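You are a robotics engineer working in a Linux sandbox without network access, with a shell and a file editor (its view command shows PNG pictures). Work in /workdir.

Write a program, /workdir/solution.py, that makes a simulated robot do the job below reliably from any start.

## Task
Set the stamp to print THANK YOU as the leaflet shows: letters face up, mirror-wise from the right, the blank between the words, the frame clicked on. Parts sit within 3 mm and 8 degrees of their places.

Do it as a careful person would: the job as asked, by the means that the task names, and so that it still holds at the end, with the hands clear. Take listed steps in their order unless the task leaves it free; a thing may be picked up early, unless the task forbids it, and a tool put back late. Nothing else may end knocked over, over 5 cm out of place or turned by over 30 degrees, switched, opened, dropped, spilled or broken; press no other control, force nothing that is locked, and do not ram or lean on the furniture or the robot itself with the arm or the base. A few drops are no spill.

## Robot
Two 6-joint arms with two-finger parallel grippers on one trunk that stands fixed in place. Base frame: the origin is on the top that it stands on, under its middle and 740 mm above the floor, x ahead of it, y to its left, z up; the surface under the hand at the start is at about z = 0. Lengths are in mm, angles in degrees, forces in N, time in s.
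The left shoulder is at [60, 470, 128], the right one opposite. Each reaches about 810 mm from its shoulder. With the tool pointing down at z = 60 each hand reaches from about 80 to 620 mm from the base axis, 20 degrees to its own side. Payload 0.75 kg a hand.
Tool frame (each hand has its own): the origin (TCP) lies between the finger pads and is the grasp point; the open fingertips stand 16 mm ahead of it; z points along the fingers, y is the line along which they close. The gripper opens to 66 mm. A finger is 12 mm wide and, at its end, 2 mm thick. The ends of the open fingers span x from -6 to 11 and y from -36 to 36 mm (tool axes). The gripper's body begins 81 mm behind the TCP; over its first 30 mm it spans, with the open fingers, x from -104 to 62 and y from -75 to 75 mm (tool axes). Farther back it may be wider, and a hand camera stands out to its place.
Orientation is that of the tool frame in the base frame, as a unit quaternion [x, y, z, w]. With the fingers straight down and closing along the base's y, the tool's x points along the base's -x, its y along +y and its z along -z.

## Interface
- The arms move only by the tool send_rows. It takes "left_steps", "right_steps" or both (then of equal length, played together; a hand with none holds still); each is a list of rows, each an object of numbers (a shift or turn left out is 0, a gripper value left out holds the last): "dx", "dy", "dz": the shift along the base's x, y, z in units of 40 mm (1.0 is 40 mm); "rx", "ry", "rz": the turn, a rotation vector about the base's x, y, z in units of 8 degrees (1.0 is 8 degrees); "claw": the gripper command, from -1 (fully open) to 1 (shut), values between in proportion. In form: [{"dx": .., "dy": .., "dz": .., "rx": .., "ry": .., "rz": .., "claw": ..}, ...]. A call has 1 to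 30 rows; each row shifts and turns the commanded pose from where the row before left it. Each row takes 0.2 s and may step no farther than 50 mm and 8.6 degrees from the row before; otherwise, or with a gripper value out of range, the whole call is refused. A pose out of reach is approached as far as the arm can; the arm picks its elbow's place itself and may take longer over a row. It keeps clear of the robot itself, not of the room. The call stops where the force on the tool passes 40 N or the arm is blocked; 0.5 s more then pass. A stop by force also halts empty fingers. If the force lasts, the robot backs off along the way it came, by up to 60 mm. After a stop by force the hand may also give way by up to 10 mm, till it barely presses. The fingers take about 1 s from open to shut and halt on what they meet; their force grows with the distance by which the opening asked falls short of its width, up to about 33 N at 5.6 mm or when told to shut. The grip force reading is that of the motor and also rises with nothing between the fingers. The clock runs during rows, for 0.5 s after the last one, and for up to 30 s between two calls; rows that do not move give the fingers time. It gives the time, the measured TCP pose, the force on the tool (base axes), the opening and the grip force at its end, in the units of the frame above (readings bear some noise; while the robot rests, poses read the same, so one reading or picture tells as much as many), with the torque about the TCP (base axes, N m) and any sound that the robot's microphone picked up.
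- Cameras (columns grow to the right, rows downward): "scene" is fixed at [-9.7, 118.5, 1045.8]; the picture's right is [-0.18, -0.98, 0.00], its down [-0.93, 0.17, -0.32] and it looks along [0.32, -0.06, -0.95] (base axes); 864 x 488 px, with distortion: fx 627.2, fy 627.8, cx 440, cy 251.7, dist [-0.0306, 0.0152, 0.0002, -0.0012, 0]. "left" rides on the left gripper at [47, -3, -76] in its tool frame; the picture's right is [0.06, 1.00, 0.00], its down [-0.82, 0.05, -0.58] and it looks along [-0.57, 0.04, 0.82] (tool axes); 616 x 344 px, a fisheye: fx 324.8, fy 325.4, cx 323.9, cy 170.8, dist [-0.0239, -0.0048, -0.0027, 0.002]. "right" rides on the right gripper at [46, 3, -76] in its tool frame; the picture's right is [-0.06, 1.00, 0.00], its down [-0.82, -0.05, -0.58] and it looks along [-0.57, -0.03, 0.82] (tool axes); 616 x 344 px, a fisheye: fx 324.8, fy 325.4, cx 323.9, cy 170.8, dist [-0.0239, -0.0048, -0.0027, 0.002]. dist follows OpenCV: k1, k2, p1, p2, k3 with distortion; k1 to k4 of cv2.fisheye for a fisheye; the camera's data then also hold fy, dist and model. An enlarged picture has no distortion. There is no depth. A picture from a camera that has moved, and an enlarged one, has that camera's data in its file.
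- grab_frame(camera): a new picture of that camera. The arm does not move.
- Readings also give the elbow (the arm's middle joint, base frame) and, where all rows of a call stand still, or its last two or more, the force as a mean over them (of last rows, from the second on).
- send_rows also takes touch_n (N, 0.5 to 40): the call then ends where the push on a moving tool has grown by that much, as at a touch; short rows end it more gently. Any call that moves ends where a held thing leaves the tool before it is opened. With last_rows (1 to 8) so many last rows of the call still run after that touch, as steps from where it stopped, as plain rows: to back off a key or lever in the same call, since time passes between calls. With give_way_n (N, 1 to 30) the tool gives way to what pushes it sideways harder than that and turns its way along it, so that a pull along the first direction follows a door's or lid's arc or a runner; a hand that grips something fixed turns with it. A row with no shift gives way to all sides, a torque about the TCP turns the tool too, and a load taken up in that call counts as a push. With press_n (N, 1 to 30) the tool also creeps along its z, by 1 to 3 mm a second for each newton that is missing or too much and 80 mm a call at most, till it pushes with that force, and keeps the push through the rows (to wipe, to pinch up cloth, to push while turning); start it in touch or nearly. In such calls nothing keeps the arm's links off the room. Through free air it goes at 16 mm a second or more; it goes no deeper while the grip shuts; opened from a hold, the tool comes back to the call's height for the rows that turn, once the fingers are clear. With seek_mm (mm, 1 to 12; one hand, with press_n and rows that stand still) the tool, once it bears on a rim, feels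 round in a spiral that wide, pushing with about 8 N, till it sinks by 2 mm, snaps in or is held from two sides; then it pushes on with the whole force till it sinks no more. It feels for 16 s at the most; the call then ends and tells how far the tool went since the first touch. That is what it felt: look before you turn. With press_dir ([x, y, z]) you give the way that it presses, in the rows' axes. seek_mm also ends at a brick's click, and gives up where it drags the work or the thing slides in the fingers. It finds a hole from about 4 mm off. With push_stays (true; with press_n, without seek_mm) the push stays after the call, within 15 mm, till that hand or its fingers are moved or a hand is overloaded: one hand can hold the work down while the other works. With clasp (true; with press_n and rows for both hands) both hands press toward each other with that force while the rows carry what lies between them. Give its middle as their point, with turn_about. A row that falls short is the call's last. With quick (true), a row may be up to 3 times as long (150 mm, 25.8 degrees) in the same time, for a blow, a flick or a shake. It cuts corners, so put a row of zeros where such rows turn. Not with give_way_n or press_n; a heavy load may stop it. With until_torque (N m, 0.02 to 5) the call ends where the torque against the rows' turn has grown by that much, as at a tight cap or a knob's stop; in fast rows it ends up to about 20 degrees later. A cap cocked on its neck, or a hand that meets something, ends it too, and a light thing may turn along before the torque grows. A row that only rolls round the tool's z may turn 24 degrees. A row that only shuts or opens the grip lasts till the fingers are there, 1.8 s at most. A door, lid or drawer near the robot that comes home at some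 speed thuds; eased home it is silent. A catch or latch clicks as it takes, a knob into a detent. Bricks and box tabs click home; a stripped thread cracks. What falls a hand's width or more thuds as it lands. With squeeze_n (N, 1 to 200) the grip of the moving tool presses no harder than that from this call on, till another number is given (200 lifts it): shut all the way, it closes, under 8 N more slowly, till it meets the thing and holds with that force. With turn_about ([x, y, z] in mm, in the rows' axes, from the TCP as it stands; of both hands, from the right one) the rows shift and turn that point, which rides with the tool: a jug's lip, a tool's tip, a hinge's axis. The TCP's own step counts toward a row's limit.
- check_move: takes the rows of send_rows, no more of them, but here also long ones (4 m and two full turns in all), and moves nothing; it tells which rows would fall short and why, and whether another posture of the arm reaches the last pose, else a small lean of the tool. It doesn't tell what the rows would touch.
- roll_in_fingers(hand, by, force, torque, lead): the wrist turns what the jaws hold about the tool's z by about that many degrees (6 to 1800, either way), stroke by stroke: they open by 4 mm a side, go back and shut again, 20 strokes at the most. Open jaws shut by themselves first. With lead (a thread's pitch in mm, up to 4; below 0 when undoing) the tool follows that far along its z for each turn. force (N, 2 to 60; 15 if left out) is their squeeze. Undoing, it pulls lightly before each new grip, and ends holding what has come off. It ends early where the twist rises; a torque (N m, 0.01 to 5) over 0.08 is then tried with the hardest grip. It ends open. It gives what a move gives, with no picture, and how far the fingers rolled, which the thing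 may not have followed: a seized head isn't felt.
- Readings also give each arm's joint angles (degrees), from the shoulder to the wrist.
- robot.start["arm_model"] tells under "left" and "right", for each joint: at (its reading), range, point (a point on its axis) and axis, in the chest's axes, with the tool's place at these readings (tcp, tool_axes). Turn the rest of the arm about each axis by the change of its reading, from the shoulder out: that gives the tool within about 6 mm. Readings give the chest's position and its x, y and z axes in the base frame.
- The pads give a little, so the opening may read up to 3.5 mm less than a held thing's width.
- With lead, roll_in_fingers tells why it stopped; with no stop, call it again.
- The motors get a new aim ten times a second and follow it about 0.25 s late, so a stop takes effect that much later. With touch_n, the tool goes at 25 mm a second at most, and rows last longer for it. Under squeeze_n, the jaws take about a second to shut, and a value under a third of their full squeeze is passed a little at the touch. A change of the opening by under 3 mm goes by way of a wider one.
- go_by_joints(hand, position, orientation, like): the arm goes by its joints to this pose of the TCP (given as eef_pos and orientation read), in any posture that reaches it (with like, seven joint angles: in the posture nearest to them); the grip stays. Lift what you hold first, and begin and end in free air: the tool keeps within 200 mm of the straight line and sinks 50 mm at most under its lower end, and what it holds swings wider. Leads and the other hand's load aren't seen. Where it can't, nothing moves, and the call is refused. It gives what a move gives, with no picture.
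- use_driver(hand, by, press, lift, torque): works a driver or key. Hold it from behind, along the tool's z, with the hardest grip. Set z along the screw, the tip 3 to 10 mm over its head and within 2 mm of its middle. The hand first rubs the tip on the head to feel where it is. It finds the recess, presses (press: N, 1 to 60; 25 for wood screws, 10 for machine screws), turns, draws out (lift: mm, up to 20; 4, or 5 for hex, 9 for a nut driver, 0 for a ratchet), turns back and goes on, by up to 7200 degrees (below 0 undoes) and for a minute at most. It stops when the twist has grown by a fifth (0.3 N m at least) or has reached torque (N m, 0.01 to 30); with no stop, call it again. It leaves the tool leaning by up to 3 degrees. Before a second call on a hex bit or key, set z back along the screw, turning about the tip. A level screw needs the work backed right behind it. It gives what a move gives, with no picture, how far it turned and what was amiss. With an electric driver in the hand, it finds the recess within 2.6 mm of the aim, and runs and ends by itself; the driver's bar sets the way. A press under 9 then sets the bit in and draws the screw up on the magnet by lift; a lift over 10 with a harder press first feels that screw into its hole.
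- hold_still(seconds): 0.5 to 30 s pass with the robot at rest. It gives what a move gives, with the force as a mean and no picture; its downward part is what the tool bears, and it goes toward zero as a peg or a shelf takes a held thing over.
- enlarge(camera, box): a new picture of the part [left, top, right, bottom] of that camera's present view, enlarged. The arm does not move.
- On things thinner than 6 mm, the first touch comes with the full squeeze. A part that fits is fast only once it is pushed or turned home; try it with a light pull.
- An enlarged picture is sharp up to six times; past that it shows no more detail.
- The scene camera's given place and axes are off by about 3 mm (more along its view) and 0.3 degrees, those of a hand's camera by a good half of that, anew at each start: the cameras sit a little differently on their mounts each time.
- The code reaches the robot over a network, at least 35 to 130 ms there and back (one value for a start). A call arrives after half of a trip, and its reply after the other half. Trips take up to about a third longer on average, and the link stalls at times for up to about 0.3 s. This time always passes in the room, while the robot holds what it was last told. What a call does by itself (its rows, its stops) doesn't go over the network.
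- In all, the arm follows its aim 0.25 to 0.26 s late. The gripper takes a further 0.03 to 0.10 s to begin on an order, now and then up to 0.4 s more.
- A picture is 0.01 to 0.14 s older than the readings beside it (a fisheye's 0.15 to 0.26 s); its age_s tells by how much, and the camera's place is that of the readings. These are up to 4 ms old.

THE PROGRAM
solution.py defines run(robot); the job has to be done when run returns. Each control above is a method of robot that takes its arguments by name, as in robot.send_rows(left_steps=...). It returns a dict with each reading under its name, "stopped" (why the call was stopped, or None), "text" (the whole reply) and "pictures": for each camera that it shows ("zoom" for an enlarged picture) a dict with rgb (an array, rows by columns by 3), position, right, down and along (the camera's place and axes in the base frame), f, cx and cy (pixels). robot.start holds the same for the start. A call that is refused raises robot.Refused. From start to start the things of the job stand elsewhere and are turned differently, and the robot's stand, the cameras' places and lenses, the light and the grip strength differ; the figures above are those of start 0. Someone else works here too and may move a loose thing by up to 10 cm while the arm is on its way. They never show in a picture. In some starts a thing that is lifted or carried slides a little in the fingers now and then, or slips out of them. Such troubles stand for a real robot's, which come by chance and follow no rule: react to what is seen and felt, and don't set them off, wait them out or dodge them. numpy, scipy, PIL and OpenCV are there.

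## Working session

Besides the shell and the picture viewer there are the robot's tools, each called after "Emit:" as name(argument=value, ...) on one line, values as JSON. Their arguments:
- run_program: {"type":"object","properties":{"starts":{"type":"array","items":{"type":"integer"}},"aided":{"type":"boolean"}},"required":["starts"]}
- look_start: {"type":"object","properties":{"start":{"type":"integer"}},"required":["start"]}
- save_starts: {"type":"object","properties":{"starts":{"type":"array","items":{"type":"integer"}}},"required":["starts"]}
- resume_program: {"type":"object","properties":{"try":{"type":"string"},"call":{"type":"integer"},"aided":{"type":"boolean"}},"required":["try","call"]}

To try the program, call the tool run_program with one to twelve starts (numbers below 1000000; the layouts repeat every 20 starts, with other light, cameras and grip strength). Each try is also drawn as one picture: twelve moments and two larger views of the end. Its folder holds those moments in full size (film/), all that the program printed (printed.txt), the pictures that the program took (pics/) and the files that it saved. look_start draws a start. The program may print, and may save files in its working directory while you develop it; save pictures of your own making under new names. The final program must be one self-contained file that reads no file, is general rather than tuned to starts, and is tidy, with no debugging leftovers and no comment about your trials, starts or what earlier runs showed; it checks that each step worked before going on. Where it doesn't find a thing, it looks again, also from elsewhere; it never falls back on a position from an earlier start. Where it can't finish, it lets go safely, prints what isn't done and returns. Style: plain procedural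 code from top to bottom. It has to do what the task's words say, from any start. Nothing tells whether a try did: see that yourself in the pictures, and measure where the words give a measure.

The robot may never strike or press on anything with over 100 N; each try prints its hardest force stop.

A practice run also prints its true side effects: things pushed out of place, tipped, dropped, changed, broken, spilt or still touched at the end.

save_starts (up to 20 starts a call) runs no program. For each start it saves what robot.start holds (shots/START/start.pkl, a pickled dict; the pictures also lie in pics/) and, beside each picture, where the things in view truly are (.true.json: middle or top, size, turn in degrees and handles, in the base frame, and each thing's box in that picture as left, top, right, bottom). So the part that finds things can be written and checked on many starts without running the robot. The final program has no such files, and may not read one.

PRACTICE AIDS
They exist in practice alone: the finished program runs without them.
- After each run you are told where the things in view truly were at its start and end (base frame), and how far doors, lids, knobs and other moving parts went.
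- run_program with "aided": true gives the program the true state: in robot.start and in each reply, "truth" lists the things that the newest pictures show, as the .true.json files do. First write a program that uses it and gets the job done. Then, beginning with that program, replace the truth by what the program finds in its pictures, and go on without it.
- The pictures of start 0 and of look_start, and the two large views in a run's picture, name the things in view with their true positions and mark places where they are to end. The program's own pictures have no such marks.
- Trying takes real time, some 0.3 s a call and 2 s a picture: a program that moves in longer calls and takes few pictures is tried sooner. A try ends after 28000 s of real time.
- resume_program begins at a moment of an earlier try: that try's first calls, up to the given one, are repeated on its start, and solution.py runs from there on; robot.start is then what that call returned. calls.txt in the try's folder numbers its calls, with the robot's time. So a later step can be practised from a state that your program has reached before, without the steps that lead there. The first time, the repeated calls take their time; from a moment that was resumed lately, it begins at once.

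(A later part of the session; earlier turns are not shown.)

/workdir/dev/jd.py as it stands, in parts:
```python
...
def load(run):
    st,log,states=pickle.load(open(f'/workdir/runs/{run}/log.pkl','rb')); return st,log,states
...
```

Emit:
run_program(starts=[100,101,102,103,104,105,106,107,108,109,110,111])

```text
start 100: the program ran to its end; ended at 523 s after 239 calls; force stops 0; side effects: none; picture: runs/017_start100/film.png
truly, at the start (base frame, mm): letter holder middle [239.0, -110.0, 25.0], turned -7.0 degrees; letter t block middle [463.0, -369.0, 15.0], turned -177.0 degrees; letter h block middle [312.0, 344.0, 15.0], turned 133.0 degrees; letter a block middle [433.0, -15.0, 24.0], turned -4.0 degrees; letter n block middle [317.0, 85.0, 24.0], turned -31.0 degrees; letter k block middle [356.0, -318.0, 24.0], turned -60.0 degrees; blank spacer block middle [280.0, 16.0, 22.0], turned -100.0 degrees; letter y block middle [482.0, -88.0, 7.0], turned 157.0 degrees; letter o block middle [459.0, 20.0, 24.0], turned 100.0 degrees; letter u block middle [237.0, 192.0, 24.0], turned -34.0 degrees; retaining frame middle [385.0, -25.0, 20.0], turned -90.0 degrees; letter s block middle [275.0, 235.0, 24.0], turned -99.0 degrees; stamp project board middle [340.0, -25.0, 9.0], turned -90.0 degrees; letter l block middle [340.0, -235.0, 24.0], turned 94.0 degrees; letter e block middle [275.0, -285.0, 24.0], turned -84.0 degrees; stamp leaflet middle [618.0, -96.0, 133.0], turned -89.0 degrees
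truly, at the end (base frame, mm): letter holder middle [239.0, -110.0, 25.0], turned -7.0 degrees; letter t block middle [314.0, -111.0, 38.0], turned -7.0 degrees; letter h block middle [296.0, -109.0, 38.0], turned -7.0 degrees; letter a block middle [277.0, -107.0, 38.0], turned -7.0 degrees; letter n block middle [258.0, -104.0, 38.0], turned 173.0 degrees; letter k block middle [240.0, -101.0, 38.0], turned -7.0 degrees; blank spacer block middle [221.0, -99.0, 36.0], turned 173.0 degrees; letter y block middle [202.0, -97.0, 38.0], turned -7.0 degrees; letter o block middle [184.0, -94.0, 38.0], turned 173.0 degrees; letter u block middle [165.0, -92.0, 38.0], turned -7.0 degrees; retaining frame middle [240.0, -102.0, 38.0], turned 173.0 degrees; teal t-shirt middle [359.0, -528.0, 36.0], its own corners (two of the hem, then the upper outer ends) [[355.0, -449.0, 5.0], [363.0, -521.0, 5.0], [261.0, -577.0, 5.0], [436.0, -473.0, 5.0]], the middle of its top edge [336.0, -612.0, 9.0], 20% lying open; shirt basket middle [350.0, -525.0, 25.0], turned -180.0 degrees; letter e block middle [275.0, -285.0, 24.0], turned -84.0 degrees; letter s block middle [275.0, 235.0, 24.0], turned -99.0 degrees; letter l block middle [340.0, -235.0, 24.0], turned 94.0 degrees
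The stamp is set to THANK YOU and the frame is clicked on.

start 101: the program ran to its end; ended at 556 s after 260 calls; force stops 0; side effects: none; picture: runs/017_start101/film.png
truly, at the start (base frame, mm): letter holder middle [192.0, 35.0, 23.0], turned 21.0 degrees; letter t block middle [159.0, -288.0, 15.0], turned -122.0 degrees; letter h block middle [299.0, 152.0, 24.0], turned -168.0 degrees; letter a block middle [149.0, -73.0, 15.0], turned 24.0 degrees; letter n block middle [374.0, 156.0, 24.0], turned 142.0 degrees; letter k block middle [429.0, -238.0, 24.0], turned 175.0 degrees; blank spacer block middle [228.0, 226.0, 22.0], turned 43.0 degrees; letter y block middle [281.0, -117.0, 24.0], turned 171.0 degrees; letter o block middle [234.0, -185.0, 24.0], turned -62.0 degrees; letter u block middle [417.0, 241.0, 24.0], turned -129.0 degrees; retaining frame middle [385.0, -25.0, 20.0], turned -90.0 degrees; letter s block middle [275.0, 235.0, 24.0], turned -99.0 degrees; stamp project board middle [340.0, -25.0, 9.0], turned -90.0 degrees; letter l block middle [340.0, -235.0, 24.0], turned 94.0 degrees; letter e block middle [275.0, -285.0, 24.0], turned -84.0 degrees; stamp leaflet middle [601.0, 71.0, 133.0], turned -92.0 degrees
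truly, at the end (base frame, mm): letter holder middle [192.0, 36.0, 23.0], turned 21.0 degrees; letter t block middle [258.0, 70.0, 40.0], turned 21.0 degrees; letter h block middle [240.0, 64.0, 39.0], turned 22.0 degrees; letter a block middle [223.0, 57.0, 38.0], turned 21.0 degrees; letter n block middle [205.0, 50.0, 37.0], turned -159.0 degrees; letter k block middle [188.0, 43.0, 35.0], turned 21.0 degrees; blank spacer block middle [170.0, 36.0, 33.0], turned 21.0 degrees; letter y block middle [153.0, 30.0, 33.0], turned 21.0 degrees; letter o block middle [136.0, 23.0, 32.0], turned -159.0 degrees; letter u block middle [118.0, 16.0, 31.0], turned 21.0 degrees; retaining frame middle [188.0, 43.0, 36.0], turned -159.0 degrees; teal t-shirt middle [359.0, -528.0, 36.0], its own corners (two of the hem, then the upper outer ends) [[355.0, -449.0, 5.0], [363.0, -521.0, 5.0], [261.0, -577.0, 5.0], [436.0, -473.0, 5.0]], the middle of its top edge [336.0, -612.0, 9.0], 20% lying open; shirt basket middle [350.0, -525.0, 25.0], turned -180.0 degrees; letter e block middle [275.0, -285.0, 24.0], turned -84.0 degrees; letter s block middle [275.0, 235.0, 24.0], turned -99.0 degrees; letter l block middle [340.0, -235.0, 24.0], turned 94.0 degrees
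The stamp is set to THANK YOU and the frame is clicked on.

start 102: the program ran to its end; ended at 471 s after 226 calls; force stops 0; side effects: none; picture: runs/017_start102/film.png
truly, at the start (base frame, mm): letter holder middle [233.0, -55.0, 25.0], turned 18.0 degrees; letter t block middle [243.0, -249.0, 24.0], turned -97.0 degrees; letter h block middle [340.0, 226.0, 24.0], turned 66.0 degrees; letter a block middle [238.0, -160.0, 24.0], turned 171.0 degrees; letter n block middle [173.0, 78.0, 7.0], turned -35.0 degrees; letter k block middle [314.0, -379.0, 15.0], turned -148.0 degrees; blank spacer block middle [236.0, 323.0, 13.0], turned -130.0 degrees; letter y block middle [296.0, -162.0, 24.0], turned 30.0 degrees; letter o block middle [431.0, -198.0, 24.0], turned -109.0 degrees; letter u block middle [360.0, 131.0, 24.0], turned -6.0 degrees; retaining frame middle [385.0, -25.0, 20.0], turned -90.0 degrees; stamp project board middle [340.0, -25.0, 9.0], turned -90.0 degrees; letter s block middle [275.0, 235.0, 24.0], turned -99.0 degrees; letter l block middle [340.0, -235.0, 24.0], turned 94.0 degrees; stamp leaflet middle [609.0, -88.0, 133.0], turned -88.0 degrees; letter e block middle [275.0, -285.0, 24.0], turned -84.0 degrees
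truly, at the end (base frame, mm): letter holder middle [232.0, -54.0, 25.0], turned 18.0 degrees; letter t block middle [301.0, -24.0, 38.0], turned 18.0 degrees; letter h block middle [283.0, -29.0, 38.0], turned 18.0 degrees; letter a block middle [266.0, -35.0, 38.0], turned 18.0 degrees; letter n block middle [248.0, -41.0, 38.0], turned -162.0 degrees; letter k block middle [230.0, -47.0, 38.0], turned 18.0 degrees; blank spacer block middle [212.0, -53.0, 36.0], turned -162.0 degrees; letter y block middle [195.0, -59.0, 38.0], turned 18.0 degrees; letter o block middle [177.0, -64.0, 38.0], turned 18.0 degrees; letter u block middle [158.0, -70.0, 38.0], turned 18.0 degrees; retaining frame middle [230.0, -47.0, 38.0], turned -162.0 degrees; teal t-shirt middle [360.0, -528.0, 36.0], its own corners (two of the hem, then the upper outer ends) [[355.0, -449.0, 5.0], [363.0, -521.0, 5.0], [261.0, -577.0, 5.0], [436.0, -473.0, 5.0]], the middle of its top edge [336.0, -612.0, 9.0], 20% lying open; shirt basket middle [350.0, -525.0, 25.0], turned -180.0 degrees; letter e block middle [275.0, -285.0, 24.0], turned -84.0 degrees; letter s block middle [275.0, 235.0, 24.0], turned -99.0 degrees; letter l block middle [340.0, -235.0, 24.0], turned 94.0 degrees
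The stamp is set to THANK YOU and the frame is clicked on.

start 103: the program ran to its end; ended at 601 s after 276 calls; force stops 0; side effects: none; picture: runs/017_start103/film.png
truly, at the start (base frame, mm): letter holder middle [243.0, 43.0, 25.0], turned 170.0 degrees; letter t block middle [383.0, -297.0, 24.0], turned -45.0 degrees; letter h block middle [192.0, -54.0, 7.0], turned 52.0 degrees; letter a block middle [379.0, -227.0, 24.0], turned -177.0 degrees; letter n block middle [412.0, 94.0, 24.0], turned 43.0 degrees; letter k block middle [453.0, -3.0, 24.0], turned -52.0 degrees; blank spacer block middle [376.0, 239.0, 22.0], turned -118.0 degrees; letter y block middle [168.0, 170.0, 15.0], turned -128.0 degrees; letter o block middle [183.0, -218.0, 10.0], turned -93.0 degrees; letter u block middle [227.0, -136.0, 24.0], turned -125.0 degrees; retaining frame middle [389.0, -36.0, 20.0], turned -90.0 degrees; letter s block middle [277.0, 223.0, 24.0], turned -99.0 degrees; letter l block middle [345.0, -247.0, 24.0], turned 94.0 degrees; stamp project board middle [344.0, -37.0, 9.0], turned -90.0 degrees; letter e block middle [281.0, -297.0, 24.0], turned -84.0 degrees; stamp leaflet middle [587.0, -19.0, 133.0], turned -92.0 degrees
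truly, at the end (base frame, mm): letter holder middle [242.0, 44.0, 25.0], turned 170.0 degrees; letter t block middle [167.0, 49.0, 38.0], turned 170.0 degrees; letter h block middle [185.0, 46.0, 38.0], turned 170.0 degrees; letter a block middle [203.0, 43.0, 38.0], turned 170.0 degrees; letter n block middle [222.0, 39.0, 38.0], turned -11.0 degrees; letter k block middle [240.0, 36.0, 38.0], turned 170.0 degrees; blank spacer block middle [259.0, 33.0, 36.0], turned -10.0 degrees; letter y block middle [277.0, 29.0, 38.0], turned 170.0 degrees; letter o block middle [295.0, 26.0, 38.0], turned -10.0 degrees; letter u block middle [314.0, 23.0, 38.0], turned 170.0 degrees; retaining frame middle [240.0, 36.0, 38.0], turned 170.0 degrees; teal t-shirt middle [359.0, -528.0, 36.0], its own corners (two of the hem, then the upper outer ends) [[355.0, -449.0, 5.0], [363.0, -521.0, 5.0], [261.0, -577.0, 5.0], [436.0, -473.0, 5.0]], the middle of its top edge [336.0, -612.0, 9.0], 20% lying open; shirt basket middle [350.0, -525.0, 25.0], turned -180.0 degrees; letter e block middle [281.0, -297.0, 24.0], turned -84.0 degrees; letter l block middle [345.0, -247.0, 24.0], turned 94.0 degrees; letter s block middle [277.0, 223.0, 24.0], turned -99.0 degrees
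The stamp is set to THANK YOU and the frame is clicked on.

start 104: the program ran to its end; ended at 533 s after 250 calls; force stops 0; side effects: none; picture: runs/017_start104/film.png
truly, at the start (base frame, mm): letter holder middle [282.0, -25.0, 25.0], turned -90.0 degrees; letter t block middle [88.0, -111.0, 15.0], turned -133.0 degrees; letter h block middle [392.0, 157.0, 24.0], turned -157.0 degrees; letter a block middle [377.0, -182.0, 24.0], turned 171.0 degrees; letter n block middle [177.0, 215.0, 15.0], turned 122.0 degrees; letter k block middle [448.0, -222.0, 24.0], turned 164.0 degrees; blank spacer block middle [187.0, -75.0, 13.0], turned 134.0 degrees; letter y block middle [182.0, 42.0, 10.0], turned 90.0 degrees; letter o block middle [449.0, -155.0, 24.0], turned -166.0 degrees; letter u block middle [360.0, 308.0, 15.0], turned 33.0 degrees; retaining frame middle [385.0, -25.0, 20.0], turned -90.0 degrees; letter s block middle [275.0, 235.0, 24.0], turned -99.0 degrees; stamp project board middle [340.0, -25.0, 9.0], turned -90.0 degrees; letter l block middle [340.0, -235.0, 24.0], turned 94.0 degrees; letter e block middle [275.0, -285.0, 24.0], turned -84.0 degrees; stamp leaflet middle [608.0, -91.0, 133.0], turned -92.0 degrees
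truly, at the end (base frame, mm): letter holder middle [282.0, -25.0, 25.0], turned -90.0 degrees; letter t block middle [290.0, -99.0, 38.0], turned -90.0 degrees; letter h block middle [290.0, -81.0, 38.0], turned -89.0 degrees; letter a block middle [290.0, -62.0, 38.0], turned -90.0 degrees; letter n block middle [290.0, -43.0, 38.0], turned 90.0 degrees; letter k block middle [289.0, -24.0, 38.0], turned -90.0 degrees; blank spacer block middle [289.0, -5.0, 36.0], turned -90.0 degrees; letter y block middle [290.0, 13.0, 38.0], turned -90.0 degrees; letter o block middle [290.0, 32.0, 38.0], turned -90.0 degrees; letter u block middle [289.0, 51.0, 38.0], turned -90.0 degrees; retaining frame middle [290.0, -25.0, 38.0], turned -90.0 degrees; teal t-shirt middle [360.0, -528.0, 36.0], its own corners (two of the hem, then the upper outer ends) [[355.0, -449.0, 5.0], [363.0, -521.0, 5.0], [261.0, -577.0, 5.0], [436.0, -473.0, 5.0]], the middle of its top edge [336.0, -612.0, 9.0], 20% lying open; shirt basket middle [350.0, -525.0, 25.0], turned -180.0 degrees; letter e block middle [275.0, -285.0, 24.0], turned -84.0 degrees; letter s block middle [275.0, 235.0, 24.0], turned -99.0 degrees; letter l block middle [340.0, -235.0, 24.0], turned 94.0 degrees
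The stamp is set to THANK YOU and the frame is clicked on.

start 105: the program ran to its end; ended at 503 s after 249 calls; force stops 0; side effects: none; picture: runs/017_start105/film.png
truly, at the start (base frame, mm): letter holder middle [222.0, -100.0, 25.0], turned -11.0 degrees; letter t block middle [326.0, -364.0, 15.0], turned 69.0 degrees; letter h block middle [381.0, 109.0, 24.0], turned 101.0 degrees; letter a block middle [425.0, -374.0, 15.0], turned 13.0 degrees; letter n block middle [295.0, 180.0, 24.0], turned 147.0 degrees; letter k block middle [221.0, -198.0, 24.0], turned 105.0 degrees; blank spacer block middle [149.0, -16.0, 13.0], turned -160.0 degrees; letter y block middle [451.0, 131.0, 24.0], turned 144.0 degrees; letter o block middle [226.0, 132.0, 24.0], turned -143.0 degrees; letter u block middle [251.0, 171.0, 24.0], turned -100.0 degrees; retaining frame middle [385.0, -25.0, 20.0], turned -90.0 degrees; letter l block middle [340.0, -235.0, 24.0], turned 94.0 degrees; stamp project board middle [340.0, -25.0, 9.0], turned -90.0 degrees; letter e block middle [275.0, -285.0, 24.0], turned -84.0 degrees; letter s block middle [275.0, 235.0, 24.0], turned -99.0 degrees; stamp leaflet middle [609.0, -114.0, 133.0], turned -94.0 degrees
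truly, at the end (base frame, mm): letter holder middle [221.0, -100.0, 25.0], turned -11.0 degrees; letter t block middle [296.0, -107.0, 38.0], turned -11.0 degrees; letter h block middle [277.0, -103.0, 38.0], turned -11.0 degrees; letter a block middle [259.0, -99.0, 38.0], turned -11.0 degrees; letter n block middle [241.0, -96.0, 38.0], turned 169.0 degrees; letter k block middle [223.0, -92.0, 38.0], turned -11.0 degrees; blank spacer block middle [204.0, -89.0, 36.0], turned -11.0 degrees; letter y block middle [186.0, -85.0, 38.0], turned -11.0 degrees; letter o block middle [167.0, -81.0, 38.0], turned 169.0 degrees; letter u block middle [148.0, -78.0, 38.0], turned -11.0 degrees; retaining frame middle [222.0, -92.0, 38.0], turned 169.0 degrees; teal t-shirt middle [360.0, -528.0, 36.0], its own corners (two of the hem, then the upper outer ends) [[355.0, -449.0, 5.0], [363.0, -521.0, 5.0], [261.0, -577.0, 5.0], [436.0, -473.0, 5.0]], the middle of its top edge [336.0, -612.0, 9.0], 20% lying open; shirt basket middle [350.0, -525.0, 25.0], turned -180.0 degrees; letter e block middle [275.0, -285.0, 24.0], turned -84.0 degrees; letter s block middle [275.0, 235.0, 24.0], turned -99.0 degrees; letter l block middle [340.0, -235.0, 24.0], turned 94.0 degrees
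The stamp is set to THANK YOU and the frame is clicked on.

start 106: the program ran to its end; ended at 392 s after 204 calls; force stops 0; side effects: none; picture: runs/017_start106/film.png
truly, at the start (base frame, mm): letter holder middle [282.0, -25.0, 25.0], turned -90.0 degrees; letter t block middle [161.0, -58.0, 15.0], turned -11.0 degrees; letter h block middle [123.0, 84.0, 15.0], turned 177.0 degrees; letter a block middle [452.0, -189.0, 24.0], turned -117.0 degrees; letter n block middle [450.0, 97.0, 24.0], turned -163.0 degrees; letter k block middle [339.0, -196.0, 24.0], turned 110.0 degrees; blank spacer block middle [370.0, 306.0, 13.0], turned -90.0 degrees; letter y block middle [151.0, -5.0, 15.0], turned -156.0 degrees; letter o block middle [317.0, -305.0, 24.0], turned -29.0 degrees; letter u block middle [111.0, -9.0, 15.0], turned -147.0 degrees; retaining frame middle [385.0, -25.0, 20.0], turned -90.0 degrees; stamp project board middle [340.0, -25.0, 9.0], turned -90.0 degrees; letter l block middle [340.0, -235.0, 24.0], turned 94.0 degrees; letter s block middle [275.0, 235.0, 24.0], turned -99.0 degrees; letter e block middle [275.0, -285.0, 24.0], turned -84.0 degrees; stamp leaflet middle [590.0, 82.0, 133.0], turned -93.0 degrees
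truly, at the end (base frame, mm): letter holder middle [282.0, -25.0, 25.0], turned -90.0 degrees; letter t block middle [290.0, -100.0, 38.0], turned -90.0 degrees; letter h block middle [290.0, -81.0, 38.0], turned -90.0 degrees; letter a block middle [289.0, -62.0, 38.0], turned -90.0 degrees; letter n block middle [290.0, -44.0, 38.0], turned 90.0 degrees; letter k block middle [289.0, -25.0, 38.0], turned -90.0 degrees; blank spacer block middle [290.0, -6.0, 36.0], turned -89.0 degrees; letter y block middle [290.0, 13.0, 38.0], turned -91.0 degrees; letter o block middle [289.0, 32.0, 38.0], turned -90.0 degrees; letter u block middle [289.0, 50.0, 38.0], turned -90.0 degrees; retaining frame middle [290.0, -25.0, 38.0], turned -90.0 degrees; teal t-shirt middle [360.0, -528.0, 36.0], its own corners (two of the hem, then the upper outer ends) [[355.0, -449.0, 5.0], [363.0, -521.0, 5.0], [261.0, -577.0, 5.0], [436.0, -473.0, 5.0]], the middle of its top edge [336.0, -612.0, 9.0], 20% lying open; shirt basket middle [350.0, -525.0, 25.0], turned -180.0 degrees; letter e block middle [275.0, -285.0, 24.0], turned -84.0 degrees; letter s block middle [275.0, 235.0, 24.0], turned -99.0 degrees; letter l block middle [340.0, -235.0, 24.0], turned 94.0 degrees
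The stamp is set to THANK YOU and the frame is clicked on.

start 107: the program ran to its end; ended at 649 s after 287 calls; force stops 0; side effects: none; picture: runs/017_start107/film.png
truly, at the start (base frame, mm): letter holder middle [194.0, -63.0, 23.0], turned -172.0 degrees; letter t block middle [414.0, -360.0, 15.0], turned -151.0 degrees; letter h block middle [232.0, 175.0, 24.0], turned -27.0 degrees; letter a block middle [301.0, -203.0, 24.0], turned -102.0 degrees; letter n block middle [379.0, 167.0, 24.0], turned 21.0 degrees; letter k block middle [454.0, -73.0, 24.0], turned 157.0 degrees; blank spacer block middle [415.0, 327.0, 10.0], turned 158.0 degrees; letter y block middle [192.0, 52.0, 15.0], turned 3.0 degrees; letter o block middle [430.0, -135.0, 24.0], turned -37.0 degrees; letter u block middle [179.0, 238.0, 10.0], turned 61.0 degrees; retaining frame middle [385.0, -25.0, 20.0], turned -90.0 degrees; stamp project board middle [340.0, -25.0, 9.0], turned -90.0 degrees; letter l block middle [340.0, -235.0, 24.0], turned 94.0 degrees; letter s block middle [275.0, 235.0, 24.0], turned -99.0 degrees; letter e block middle [275.0, -285.0, 24.0], turned -84.0 degrees; stamp leaflet middle [589.0, -77.0, 133.0], turned -88.0 degrees
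truly, at the end (base frame, mm): letter holder middle [194.0, -63.0, 23.0], turned -172.0 degrees; letter t block middle [120.0, -82.0, 31.0], turned -172.0 degrees; letter h block middle [138.0, -79.0, 32.0], turned -172.0 degrees; letter a block middle [156.0, -77.0, 33.0], turned -172.0 degrees; letter n block middle [175.0, -74.0, 35.0], turned 8.0 degrees; letter k block middle [194.0, -71.0, 36.0], turned -172.0 degrees; blank spacer block middle [212.0, -69.0, 36.0], turned 8.0 degrees; letter y block middle [231.0, -66.0, 38.0], turned -172.0 degrees; letter o block middle [249.0, -63.0, 40.0], turned 8.0 degrees; letter u block middle [268.0, -60.0, 41.0], turned -172.0 degrees; retaining frame middle [194.0, -71.0, 36.0], turned 8.0 degrees; teal t-shirt middle [360.0, -528.0, 36.0], its own corners (two of the hem, then the upper outer ends) [[355.0, -449.0, 5.0], [363.0, -521.0, 5.0], [261.0, -577.0, 5.0], [436.0, -473.0, 5.0]], the middle of its top edge [336.0, -612.0, 9.0], 20% lying open; shirt basket middle [350.0, -525.0, 25.0], turned -180.0 degrees; letter e block middle [275.0, -285.0, 24.0], turned -84.0 degrees; letter l block middle [340.0, -235.0, 24.0], turned 94.0 degrees; letter s block middle [275.0, 235.0, 24.0], turned -99.0 degrees
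The stamp is set to THANK YOU and the frame is clicked on.

start 108: the program ran to its end; ended at 446 s after 220 calls; force stops 0; side effects: none; picture: runs/017_start108/film.png
truly, at the start (base frame, mm): letter holder middle [203.0, -56.0, 24.0], turned -148.0 degrees; letter t block middle [447.0, -195.0, 24.0], turned -158.0 degrees; letter h block middle [222.0, 180.0, 24.0], turned -144.0 degrees; letter a block middle [423.0, -328.0, 24.0], turned 152.0 degrees; letter n block middle [306.0, 316.0, 15.0], turned 166.0 degrees; letter k block middle [382.0, -365.0, 15.0], turned 139.0 degrees; blank spacer block middle [74.0, 206.0, 13.0], turned -26.0 degrees; letter y block middle [355.0, 145.0, 24.0], turned -58.0 degrees; letter o block middle [418.0, -260.0, 24.0], turned -162.0 degrees; letter u block middle [443.0, 188.0, 24.0], turned 125.0 degrees; retaining frame middle [385.0, -25.0, 20.0], turned -90.0 degrees; stamp project board middle [340.0, -25.0, 9.0], turned -90.0 degrees; letter l block middle [340.0, -235.0, 24.0], turned 94.0 degrees; letter s block middle [275.0, 235.0, 24.0], turned -99.0 degrees; letter e block middle [275.0, -285.0, 24.0], turned -84.0 degrees; stamp leaflet middle [623.0, 7.0, 133.0], turned -90.0 degrees
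truly, at the end (base frame, mm): letter holder middle [203.0, -56.0, 24.0], turned -148.0 degrees; letter t block middle [142.0, -103.0, 32.0], turned -148.0 degrees; letter h block middle [158.0, -93.0, 33.0], turned -148.0 degrees; letter a block middle [174.0, -83.0, 34.0], turned -148.0 degrees; letter n block middle [190.0, -73.0, 35.0], turned -148.0 degrees; letter k block middle [206.0, -63.0, 37.0], turned -147.0 degrees; blank spacer block middle [222.0, -52.0, 36.0], turned -147.0 degrees; letter y block middle [237.0, -43.0, 39.0], turned -148.0 degrees; letter o block middle [253.0, -32.0, 40.0], turned 32.0 degrees; letter u block middle [269.0, -22.0, 41.0], turned -148.0 degrees; retaining frame middle [206.0, -63.0, 37.0], turned -148.0 degrees; teal t-shirt middle [360.0, -528.0, 36.0], its own corners (two of the hem, then the upper outer ends) [[355.0, -449.0, 5.0], [363.0, -521.0, 5.0], [261.0, -577.0, 5.0], [436.0, -473.0, 5.0]], the middle of its top edge [336.0, -612.0, 9.0], 20% lying open; shirt basket middle [350.0, -525.0, 25.0], turned -180.0 degrees; letter e block middle [275.0, -285.0, 24.0], turned -84.0 degrees; letter s block middle [275.0, 235.0, 24.0], turned -99.0 degrees; letter l block middle [340.0, -235.0, 24.0], turned 94.0 degrees
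The stamp is set to THANK YOU and the frame is clicked on.

start 109: the program ran to its end; ended at 445 s after 223 calls; force stops 0; side effects: none; picture: runs/017_start109/film.png
truly, at the start (base frame, mm): letter holder middle [282.0, -25.0, 25.0], turned -90.0 degrees; letter t block middle [431.0, 37.0, 24.0], turned -165.0 degrees; letter h block middle [379.0, 209.0, 24.0], turned -21.0 degrees; letter a block middle [154.0, -87.0, 15.0], turned 119.0 degrees; letter n block middle [210.0, 193.0, 15.0], turned 12.0 degrees; letter k block middle [450.0, -90.0, 24.0], turned 49.0 degrees; blank spacer block middle [413.0, 318.0, 13.0], turned 54.0 degrees; letter y block middle [156.0, 150.0, 15.0], turned 18.0 degrees; letter o block middle [114.0, -85.0, 15.0], turned -106.0 degrees; letter u block middle [209.0, 236.0, 15.0], turned -175.0 degrees; retaining frame middle [385.0, -25.0, 20.0], turned -90.0 degrees; stamp project board middle [340.0, -25.0, 9.0], turned -90.0 degrees; letter s block middle [275.0, 235.0, 24.0], turned -99.0 degrees; stamp leaflet middle [592.0, -60.0, 133.0], turned -92.0 degrees; letter l block middle [340.0, -235.0, 24.0], turned 94.0 degrees; letter e block middle [275.0, -285.0, 24.0], turned -84.0 degrees
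truly, at the end (base frame, mm): letter holder middle [282.0, -25.0, 25.0], turned -90.0 degrees; letter t block middle [290.0, -100.0, 38.0], turned -90.0 degrees; letter h block middle [290.0, -81.0, 38.0], turned -90.0 degrees; letter a block middle [290.0, -62.0, 38.0], turned -90.0 degrees; letter n block middle [290.0, -44.0, 38.0], turned -90.0 degrees; letter k block middle [290.0, -25.0, 38.0], turned -90.0 degrees; blank spacer block middle [290.0, -6.0, 36.0], turned 90.0 degrees; letter y block middle [290.0, 13.0, 38.0], turned -89.0 degrees; letter o block middle [290.0, 32.0, 38.0], turned -90.0 degrees; letter u block middle [290.0, 50.0, 38.0], turned -90.0 degrees; retaining frame middle [290.0, -25.0, 38.0], turned -90.0 degrees; teal t-shirt middle [359.0, -528.0, 36.0], its own corners (two of the hem, then the upper outer ends) [[355.0, -449.0, 5.0], [363.0, -521.0, 5.0], [261.0, -577.0, 5.0], [436.0, -473.0, 5.0]], the middle of its top edge [336.0, -612.0, 9.0], 20% lying open; shirt basket middle [350.0, -525.0, 25.0], turned -180.0 degrees; letter e block middle [275.0, -285.0, 24.0], turned -84.0 degrees; letter s block middle [275.0, 235.0, 24.0], turned -99.0 degrees; letter l block middle [340.0, -235.0, 24.0], turned 94.0 degrees
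The stamp is set to THANK YOU and the frame is clicked on.

start 110: the program ran to its end; ended at 469 s after 227 calls; force stops 0; side effects: none; picture: runs/017_start110/film.png
truly, at the start (base frame, mm): letter holder middle [282.0, -25.0, 25.0], turned -90.0 degrees; letter t block middle [357.0, -371.0, 15.0], turned -127.0 degrees; letter h block middle [211.0, 39.0, 15.0], turned -172.0 degrees; letter a block middle [186.0, -149.0, 7.0], turned 84.0 degrees; letter n block middle [227.0, 171.0, 24.0], turned 143.0 degrees; letter k block middle [424.0, -286.0, 24.0], turned 101.0 degrees; blank spacer block middle [413.0, 126.0, 22.0], turned 173.0 degrees; letter y block middle [148.0, -20.0, 15.0], turned -93.0 degrees; letter o block middle [135.0, 53.0, 15.0], turned -165.0 degrees; letter u block middle [337.0, 301.0, 15.0], turned 75.0 degrees; retaining frame middle [385.0, -25.0, 20.0], turned -90.0 degrees; letter s block middle [275.0, 235.0, 24.0], turned -99.0 degrees; stamp project board middle [340.0, -25.0, 9.0], turned -90.0 degrees; letter l block middle [340.0, -235.0, 24.0], turned 94.0 degrees; letter e block middle [275.0, -285.0, 24.0], turned -84.0 degrees; stamp leaflet middle [607.0, -5.0, 133.0], turned -84.0 degrees
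truly, at the end (base frame, mm): letter holder middle [282.0, -25.0, 25.0], turned -90.0 degrees; letter t block middle [289.0, -100.0, 38.0], turned -90.0 degrees; letter h block middle [289.0, -81.0, 38.0], turned -90.0 degrees; letter a block middle [289.0, -63.0, 38.0], turned -90.0 degrees; letter n block middle [289.0, -44.0, 38.0], turned -90.0 degrees; letter k block middle [289.0, -25.0, 38.0], turned -90.0 degrees; blank spacer block middle [289.0, -6.0, 36.0], turned 90.0 degrees; letter y block middle [289.0, 13.0, 38.0], turned -90.0 degrees; letter o block middle [289.0, 32.0, 38.0], turned -90.0 degrees; letter u block middle [289.0, 50.0, 38.0], turned -90.0 degrees; retaining frame middle [290.0, -25.0, 38.0], turned 90.0 degrees; teal t-shirt middle [359.0, -528.0, 36.0], its own corners (two of the hem, then the upper outer ends) [[355.0, -449.0, 5.0], [363.0, -521.0, 5.0], [261.0, -577.0, 5.0], [436.0, -473.0, 5.0]], the middle of its top edge [336.0, -612.0, 9.0], 20% lying open; shirt basket middle [350.0, -525.0, 25.0], turned -180.0 degrees; letter e block middle [275.0, -285.0, 24.0], turned -84.0 degrees; letter s block middle [275.0, 235.0, 24.0], turned -99.0 degrees; letter l block middle [340.0, -235.0, 24.0], turned 94.0 degrees
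Looking again: the blank is not where it was
The stamp is set to THANK YOU and the frame is clicked on.

start 111: the program ran to its end; ended at 523 s after 241 calls; force stops 0; side effects: none; picture: runs/017_start111/film.png
truly, at the start (base frame, mm): letter holder middle [283.0, -10.0, 25.0], turned -90.0 degrees; letter t block middle [451.0, 118.0, 24.0], turned -12.0 degrees; letter h block middle [426.0, 288.0, 24.0], turned -62.0 degrees; letter a block middle [135.0, 10.0, 15.0], turned 73.0 degrees; letter n block middle [393.0, 254.0, 24.0], turned 89.0 degrees; letter k block middle [115.0, -203.0, 15.0], turned 65.0 degrees; blank spacer block middle [199.0, 123.0, 7.0], turned 115.0 degrees; letter y block middle [244.0, -147.0, 24.0], turned 177.0 degrees; letter o block middle [190.0, 36.0, 7.0], turned 162.0 degrees; letter u block middle [432.0, 230.0, 24.0], turned -176.0 degrees; retaining frame middle [386.0, -11.0, 20.0], turned -90.0 degrees; stamp project board middle [341.0, -10.0, 9.0], turned -90.0 degrees; letter s block middle [279.0, 250.0, 24.0], turned -99.0 degrees; letter l block middle [340.0, -220.0, 24.0], turned 94.0 degrees; letter e block middle [274.0, -270.0, 24.0], turned -84.0 degrees; stamp leaflet middle [588.0, -73.0, 133.0], turned -91.0 degrees
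truly, at the end (base frame, mm): letter holder middle [283.0, -10.0, 25.0], turned -90.0 degrees; letter t block middle [290.0, -85.0, 38.0], turned -90.0 degrees; letter h block middle [291.0, -67.0, 38.0], turned -90.0 degrees; letter a block middle [291.0, -47.0, 38.0], turned -90.0 degrees; letter n block middle [291.0, -29.0, 38.0], turned 89.0 degrees; letter k block middle [291.0, -10.0, 38.0], turned -90.0 degrees; blank spacer block middle [291.0, 9.0, 36.0], turned 90.0 degrees; letter y block middle [291.0, 28.0, 38.0], turned -90.0 degrees; letter o block middle [291.0, 46.0, 38.0], turned -90.0 degrees; letter u block middle [291.0, 66.0, 38.0], turned -90.0 degrees; retaining frame middle [291.0, -10.0, 38.0], turned -90.0 degrees; teal t-shirt middle [359.0, -528.0, 36.0], its own corners (two of the hem, then the upper outer ends) [[355.0, -449.0, 5.0], [363.0, -521.0, 5.0], [261.0, -577.0, 5.0], [436.0, -473.0, 5.0]], the middle of its top edge [336.0, -612.0, 9.0], 20% lying open; shirt basket middle [350.0, -525.0, 25.0], turned -180.0 degrees; letter e block middle [274.0, -270.0, 24.0], turned -84.0 degrees; letter s block middle [279.0, 250.0, 24.0], turned -99.0 degrees; letter l block middle [340.0, -220.0, 24.0], turned 94.0 degrees
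The stamp is set to THANK YOU and the frame is clicked on.
```

```bash
cd /workdir; ls runs | grep 017; for d in runs/017_start*; do cmp -s $d/solution.py solution.py && s=same || s=DIFFERENT; echo "$d $s | $(tr '\n' '|' < $d/printed.txt)"; done; ls runs/017_start110 runs/017_start110/film; ls runs/017_start110/pics | tail -12; tail -14 runs/017_start110/calls.txt
```

```text
017_start100
017_start101
017_start102
017_start103
017_start104
017_start105
017_start106
017_start107
017_start108
017_start109
017_start110
017_start111
runs/017_start100 same | The stamp is set to THANK YOU and the frame is clicked on.|
runs/017_start101 same | The stamp is set to THANK YOU and the frame is clicked on.|
runs/017_start102 same | The stamp is set to THANK YOU and the frame is clicked on.|
runs/017_start103 same | The stamp is set to THANK YOU and the frame is clicked on.|
runs/017_start104 same | The stamp is set to THANK YOU and the frame is clicked on.|
runs/017_start105 same | The stamp is set to THANK YOU and the frame is clicked on.|
runs/017_start106 same | The stamp is set to THANK YOU and the frame is clicked on.|
runs/017_start107 same | The stamp is set to THANK YOU and the frame is clicked on.|
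runs/017_start108 same | The stamp is set to THANK YOU and the frame is clicked on.|
runs/017_start109 same | The stamp is set to THANK YOU and the frame is clicked on.|
runs/017_start110 same | Looking again: the blank is not where it was|The stamp is set to THANK YOU and the frame is clicked on.|
runs/017_start111 same | The stamp is set to THANK YOU and the frame is clicked on.|
runs/017_start110:
calls.txt
film
film.png
pics
printed.txt
solution.py

runs/017_start110/film:
00_0s.png
01_27s.png
02_47s.png
03_75s.png
04_100s.png
05_130s.png
06_171s.png
07_219s.png
08_263s.png
09_329s.png
10_386s.png
11_469s.png
243_zoom.json
243_zoom.png
249_zoom.json
249_zoom.png
251_zoom.json
251_zoom.png
253_zoom.json
253_zoom.png
258_zoom.json
258_zoom.png
260_zoom.json
260_zoom.png
214 448.1 s enlarge
215 450.3 s send_rows
216 450.4 s enlarge
217 452.4 s send_rows
218 453.5 s send_rows
219 454.9 s send_rows
220 454.9 s enlarge
221 457.6 s send_rows
222 457.6 s enlarge
223 461.0 s send_rows
224 463.2 s send_rows
225 464.5 s send_rows
226 467.8 s send_rows
227 468.6 s go_by_joints
```

View /workdir/runs/017_start110/film.png

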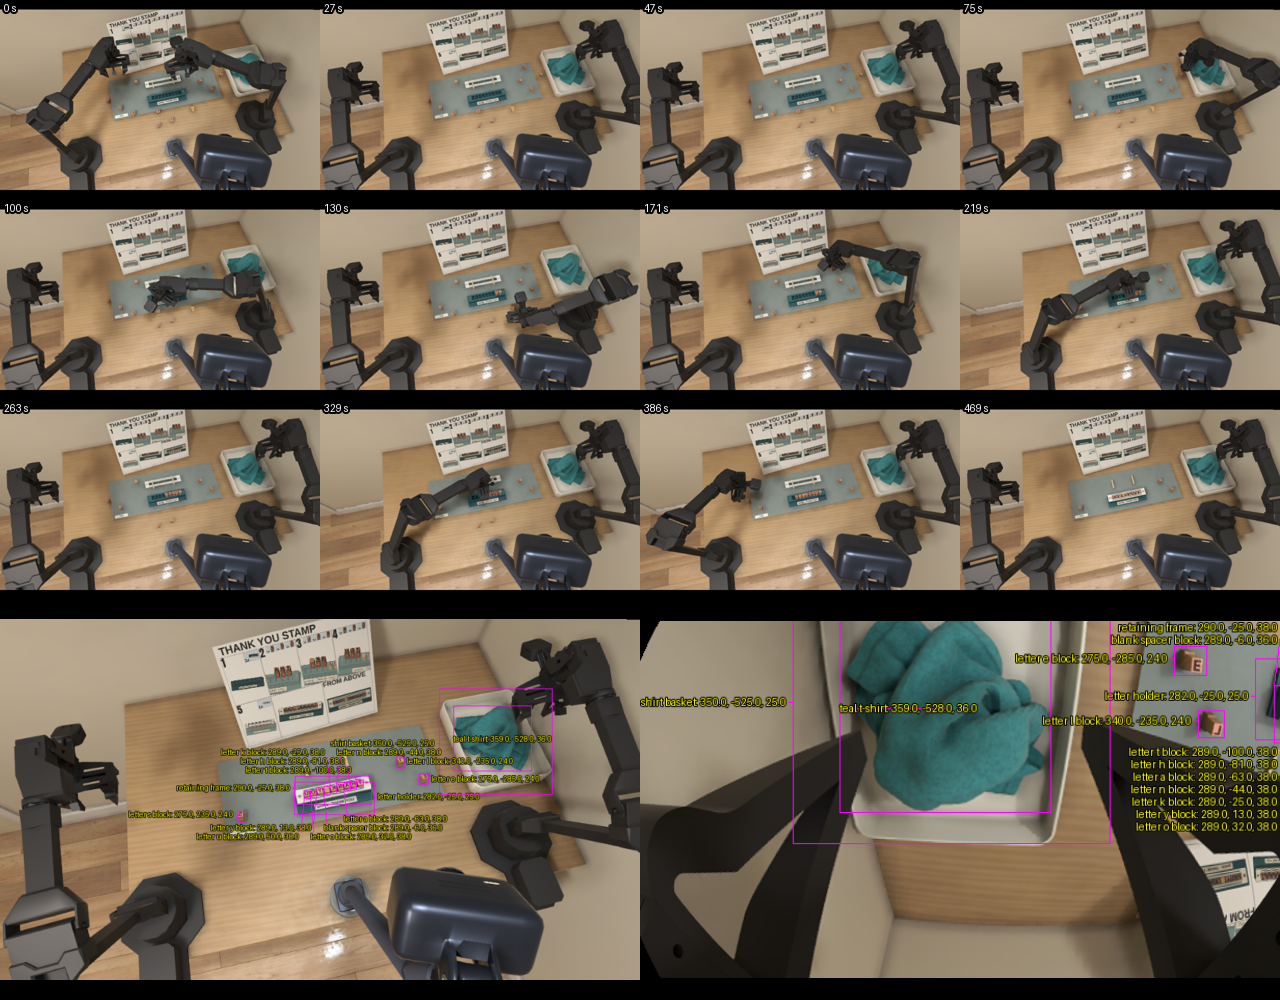

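```bash
cd /workdir; python - <<'E'
import glob,cv2,numpy as np,json,os
ims=[]
for d in sorted(glob.glob('runs/017_start*')):
    f=sorted(glob.glob(d+'/pics/*_zoom.png'))[-1]
    im=cv2.resize(cv2.imread(f),(420,420),interpolation=cv2.INTER_AREA)
    cv2.putText(im,d.split('_')[-1],(5,20),0,.6,(0,255,255),2); ims.append(im)
cv2.imwrite('v/ends.png',np.vstack([np.hstack(ims[i:i+4]) for i in range(0,12,4)]))
d='runs/017_start110'
P=sorted(glob.glob(d+'/pics/*_zoom.png'))
calls=[l.split() for l in open(d+'/calls.txt') if 'enlarge' in l]
print(len(P),len(calls))
for f,c in zip(P,calls):
    j=json.load(open(f[:-3]+'json'))
    if 195<float(c[1])<300: print(os.path.basename(f),c[:2],np.round(j['position']))
for d in sorted(glob.glob('runs/017_start*')):
    print(d,[' '.join(l.split()[1:]) for l in open(d+'/calls.txt')][-7:])
E
```

```text
88 88
111_zoom.png ['88', '203.8'] [290. 123. 164.]
116_zoom.png ['92', '214.0'] [284.  15. 159.]
118_zoom.png ['94', '216.7'] [284.  16. 136.]
121_zoom.png ['96', '219.1'] [284.  17. 136.]
123_zoom.png ['98', '220.9'] [285.  16. 128.]
127_zoom.png ['102', '225.1'] [283.  25. 154.]
132_zoom.png ['106', '234.7'] [ 428. -342.  174.]
139_zoom.png ['112', '249.5'] [302.  17. 170.]
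141_zoom.png ['114', '252.6'] [301.  15. 147.]
143_zoom.png ['116', '254.4'] [301.  16. 137.]
147_zoom.png ['120', '258.7'] [300.  17. 167.]
152_zoom.png ['124', '267.8'] [362. 123. 181.]
156_zoom.png ['128', '273.2'] [-121.   84.  981.]
157_zoom.png ['129', '273.3'] [-121.   84.  981.]
158_zoom.png ['130', '273.8'] [-121.   84.  981.]
159_zoom.png ['131', '274.8'] [-121.   84.  981.]
160_zoom.png ['132', '278.5'] [-121.   84.  981.]
162_zoom.png ['133', '283.2'] [-121.   84.  981.]
163_zoom.png ['134', '285.8'] [-121.   84.  981.]
164_zoom.png ['135', '290.0'] [-121.   84.  981.]
165_zoom.png ['136', '294.1'] [-121.   84.  981.]
167_zoom.png ['137', '296.5'] [-121.   84.  981.]
168_zoom.png ['138', '299.8'] [-121.   84.  981.]
runs/017_start100 ['508.9 s send_rows', '509.0 s enlarge', '512.5 s send_rows', '514.8 s send_rows', '516.2 s send_rows', '521.9 s send_rows', '522.8 s go_by_joints']
runs/017_start101 ['544.7 s send_rows', '544.9 s enlarge', '547.9 s send_rows', '550.1 s send_rows', '551.5 s send_rows', '555.1 s send_rows', '556.0 s go_by_joints']
runs/017_start102 ['457.2 s send_rows', '457.3 s enlarge', '460.6 s send_rows', '462.8 s send_rows', '464.3 s send_rows', '470.3 s send_rows', '471.2 s go_by_joints']
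runs/017_start103 ['587.3 s send_rows', '587.4 s enlarge', '590.7 s send_rows', '592.9 s send_rows', '594.3 s send_rows', '599.8 s send_rows', '600.7 s go_by_joints']
runs/017_start104 ['520.9 s send_rows', '521.0 s enlarge', '524.6 s send_rows', '526.8 s send_rows', '528.2 s send_rows', '531.7 s send_rows', '532.6 s go_by_joints']
runs/017_start105 ['489.8 s send_rows', '489.9 s enlarge', '493.1 s send_rows', '495.3 s send_rows', '496.8 s send_rows', '502.1 s send_rows', '502.9 s go_by_joints']
runs/017_start106 ['380.7 s send_rows', '380.8 s enlarge', '384.3 s send_rows', '386.5 s send_rows', '388.0 s send_rows', '391.3 s send_rows', '392.1 s go_by_joints']
runs/017_start107 ['638.6 s send_rows', '638.6 s enlarge', '641.8 s send_rows', '644.0 s send_rows', '645.4 s send_rows', '648.4 s send_rows', '649.2 s go_by_joints']
runs/017_start108 ['431.6 s send_rows', '431.7 s enlarge', '435.1 s send_rows', '437.3 s send_rows', '438.7 s send_rows', '445.6 s send_rows', '446.4 s go_by_joints']
runs/017_start109 ['433.1 s send_rows', '433.2 s enlarge', '436.7 s send_rows', '438.9 s send_rows', '440.4 s send_rows', '443.6 s send_rows', '444.5 s go_by_joints']
runs/017_start110 ['457.6 s send_rows', '457.6 s enlarge', '461.0 s send_rows', '463.2 s send_rows', '464.5 s send_rows', '467.8 s send_rows', '468.6 s go_by_joints']
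runs/017_start111 ['511.5 s send_rows', '511.6 s enlarge', '515.0 s send_rows', '517.2 s send_rows', '518.7 s send_rows', '522.2 s send_rows', '523.0 s go_by_joints']
```

View /workdir/v/ends.png

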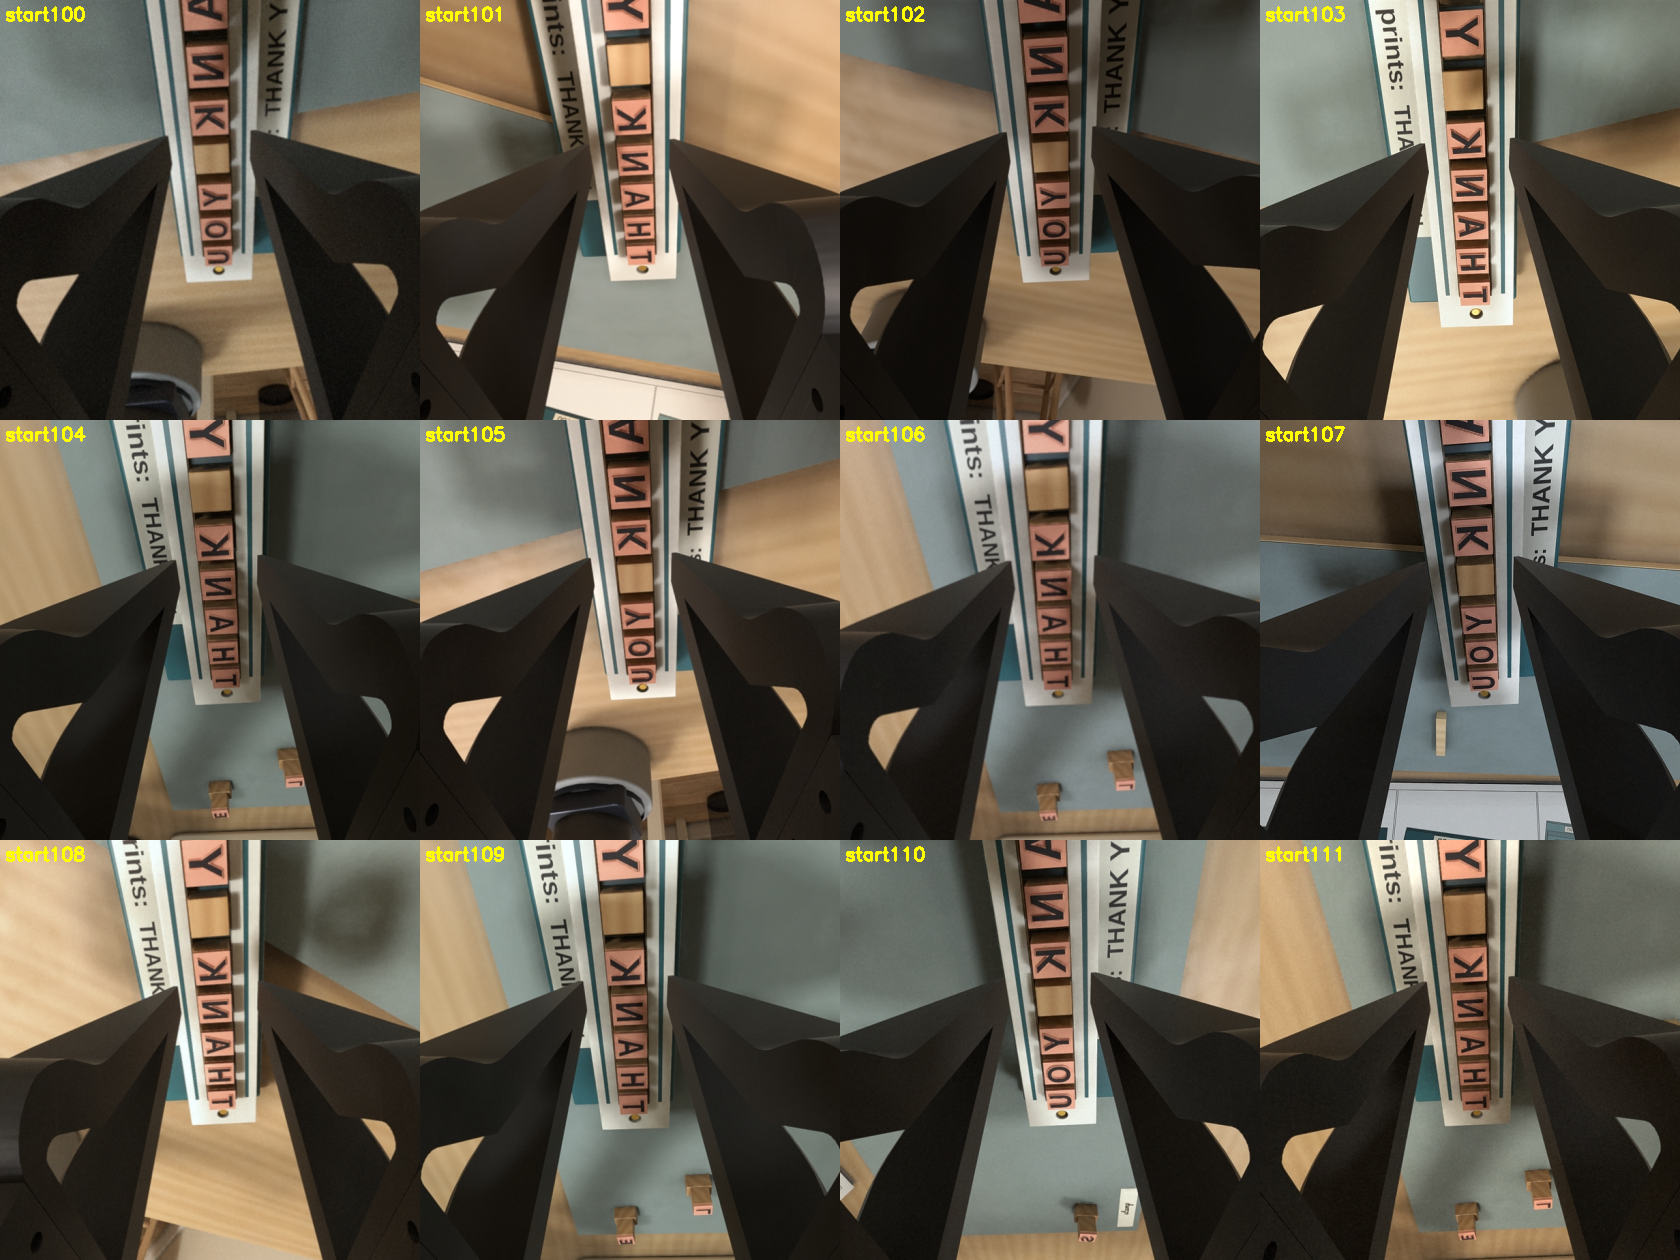

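```bash
cd /workdir; python - <<'E'
import glob,cv2,numpy as np,json,os
d='runs/017_start110'
P=sorted(glob.glob(d+'/pics/*_zoom.png'))
hand=[f for f in P if json.load(open(f[:-3]+'json'))['position'][2]<500 and int(os.path.basename(f)[:3])>=152][:2]
for f in hand: print(f,np.round(json.load(open(f[:-3]+'json'))['position']))
sc=[f for f in P if json.load(open(f[:-3]+'json'))['position'][2]>500]
first=sc[1]; again=d+'/pics/157_zoom.png'
whole=[f for f in sc if abs(json.load(open(f[:-3]+'json'))['f']-json.load(open(sc[0][:-3]+'json'))['f'])<1]
print(whole)
def crop(f):
    j=json.load(open(f[:-3]+'json')); im=cv2.imread(f)
    R=np.array([j['right'],j['down'],j['along']]); p=R@(np.array([400,110,20])-j['position']); u=j['f']*p[:2]/p[2]+[j['cx'],j['cy']]
    x,y=u.astype(int); return cv2.resize(im[y-80:y+80,x-80:x+80],(560,560),interpolation=cv2.INTER_CUBIC)
ims=[crop(whole[0]),crop(whole[-1])]+[cv2.resize(cv2.imread(f),(560,560)) for f in hand]
for im,t in zip(ims,('scene, first survey','scene, second survey','hand, blank missed','hand, next look')): cv2.putText(im,t,(5,22),0,.7,(0,255,255),2)
cv2.imwrite('v/b110.png',np.vstack([np.hstack(ims[:2]),np.hstack(ims[2:])]))
E
```

```text
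runs/017_start110/pics/152_zoom.png [362. 123. 181.]
runs/017_start110/pics/172_zoom.png [416. 170. 178.]
['runs/017_start110/pics/005_zoom.png', 'runs/017_start110/pics/008_zoom.png', 'runs/017_start110/pics/156_zoom.png']
```

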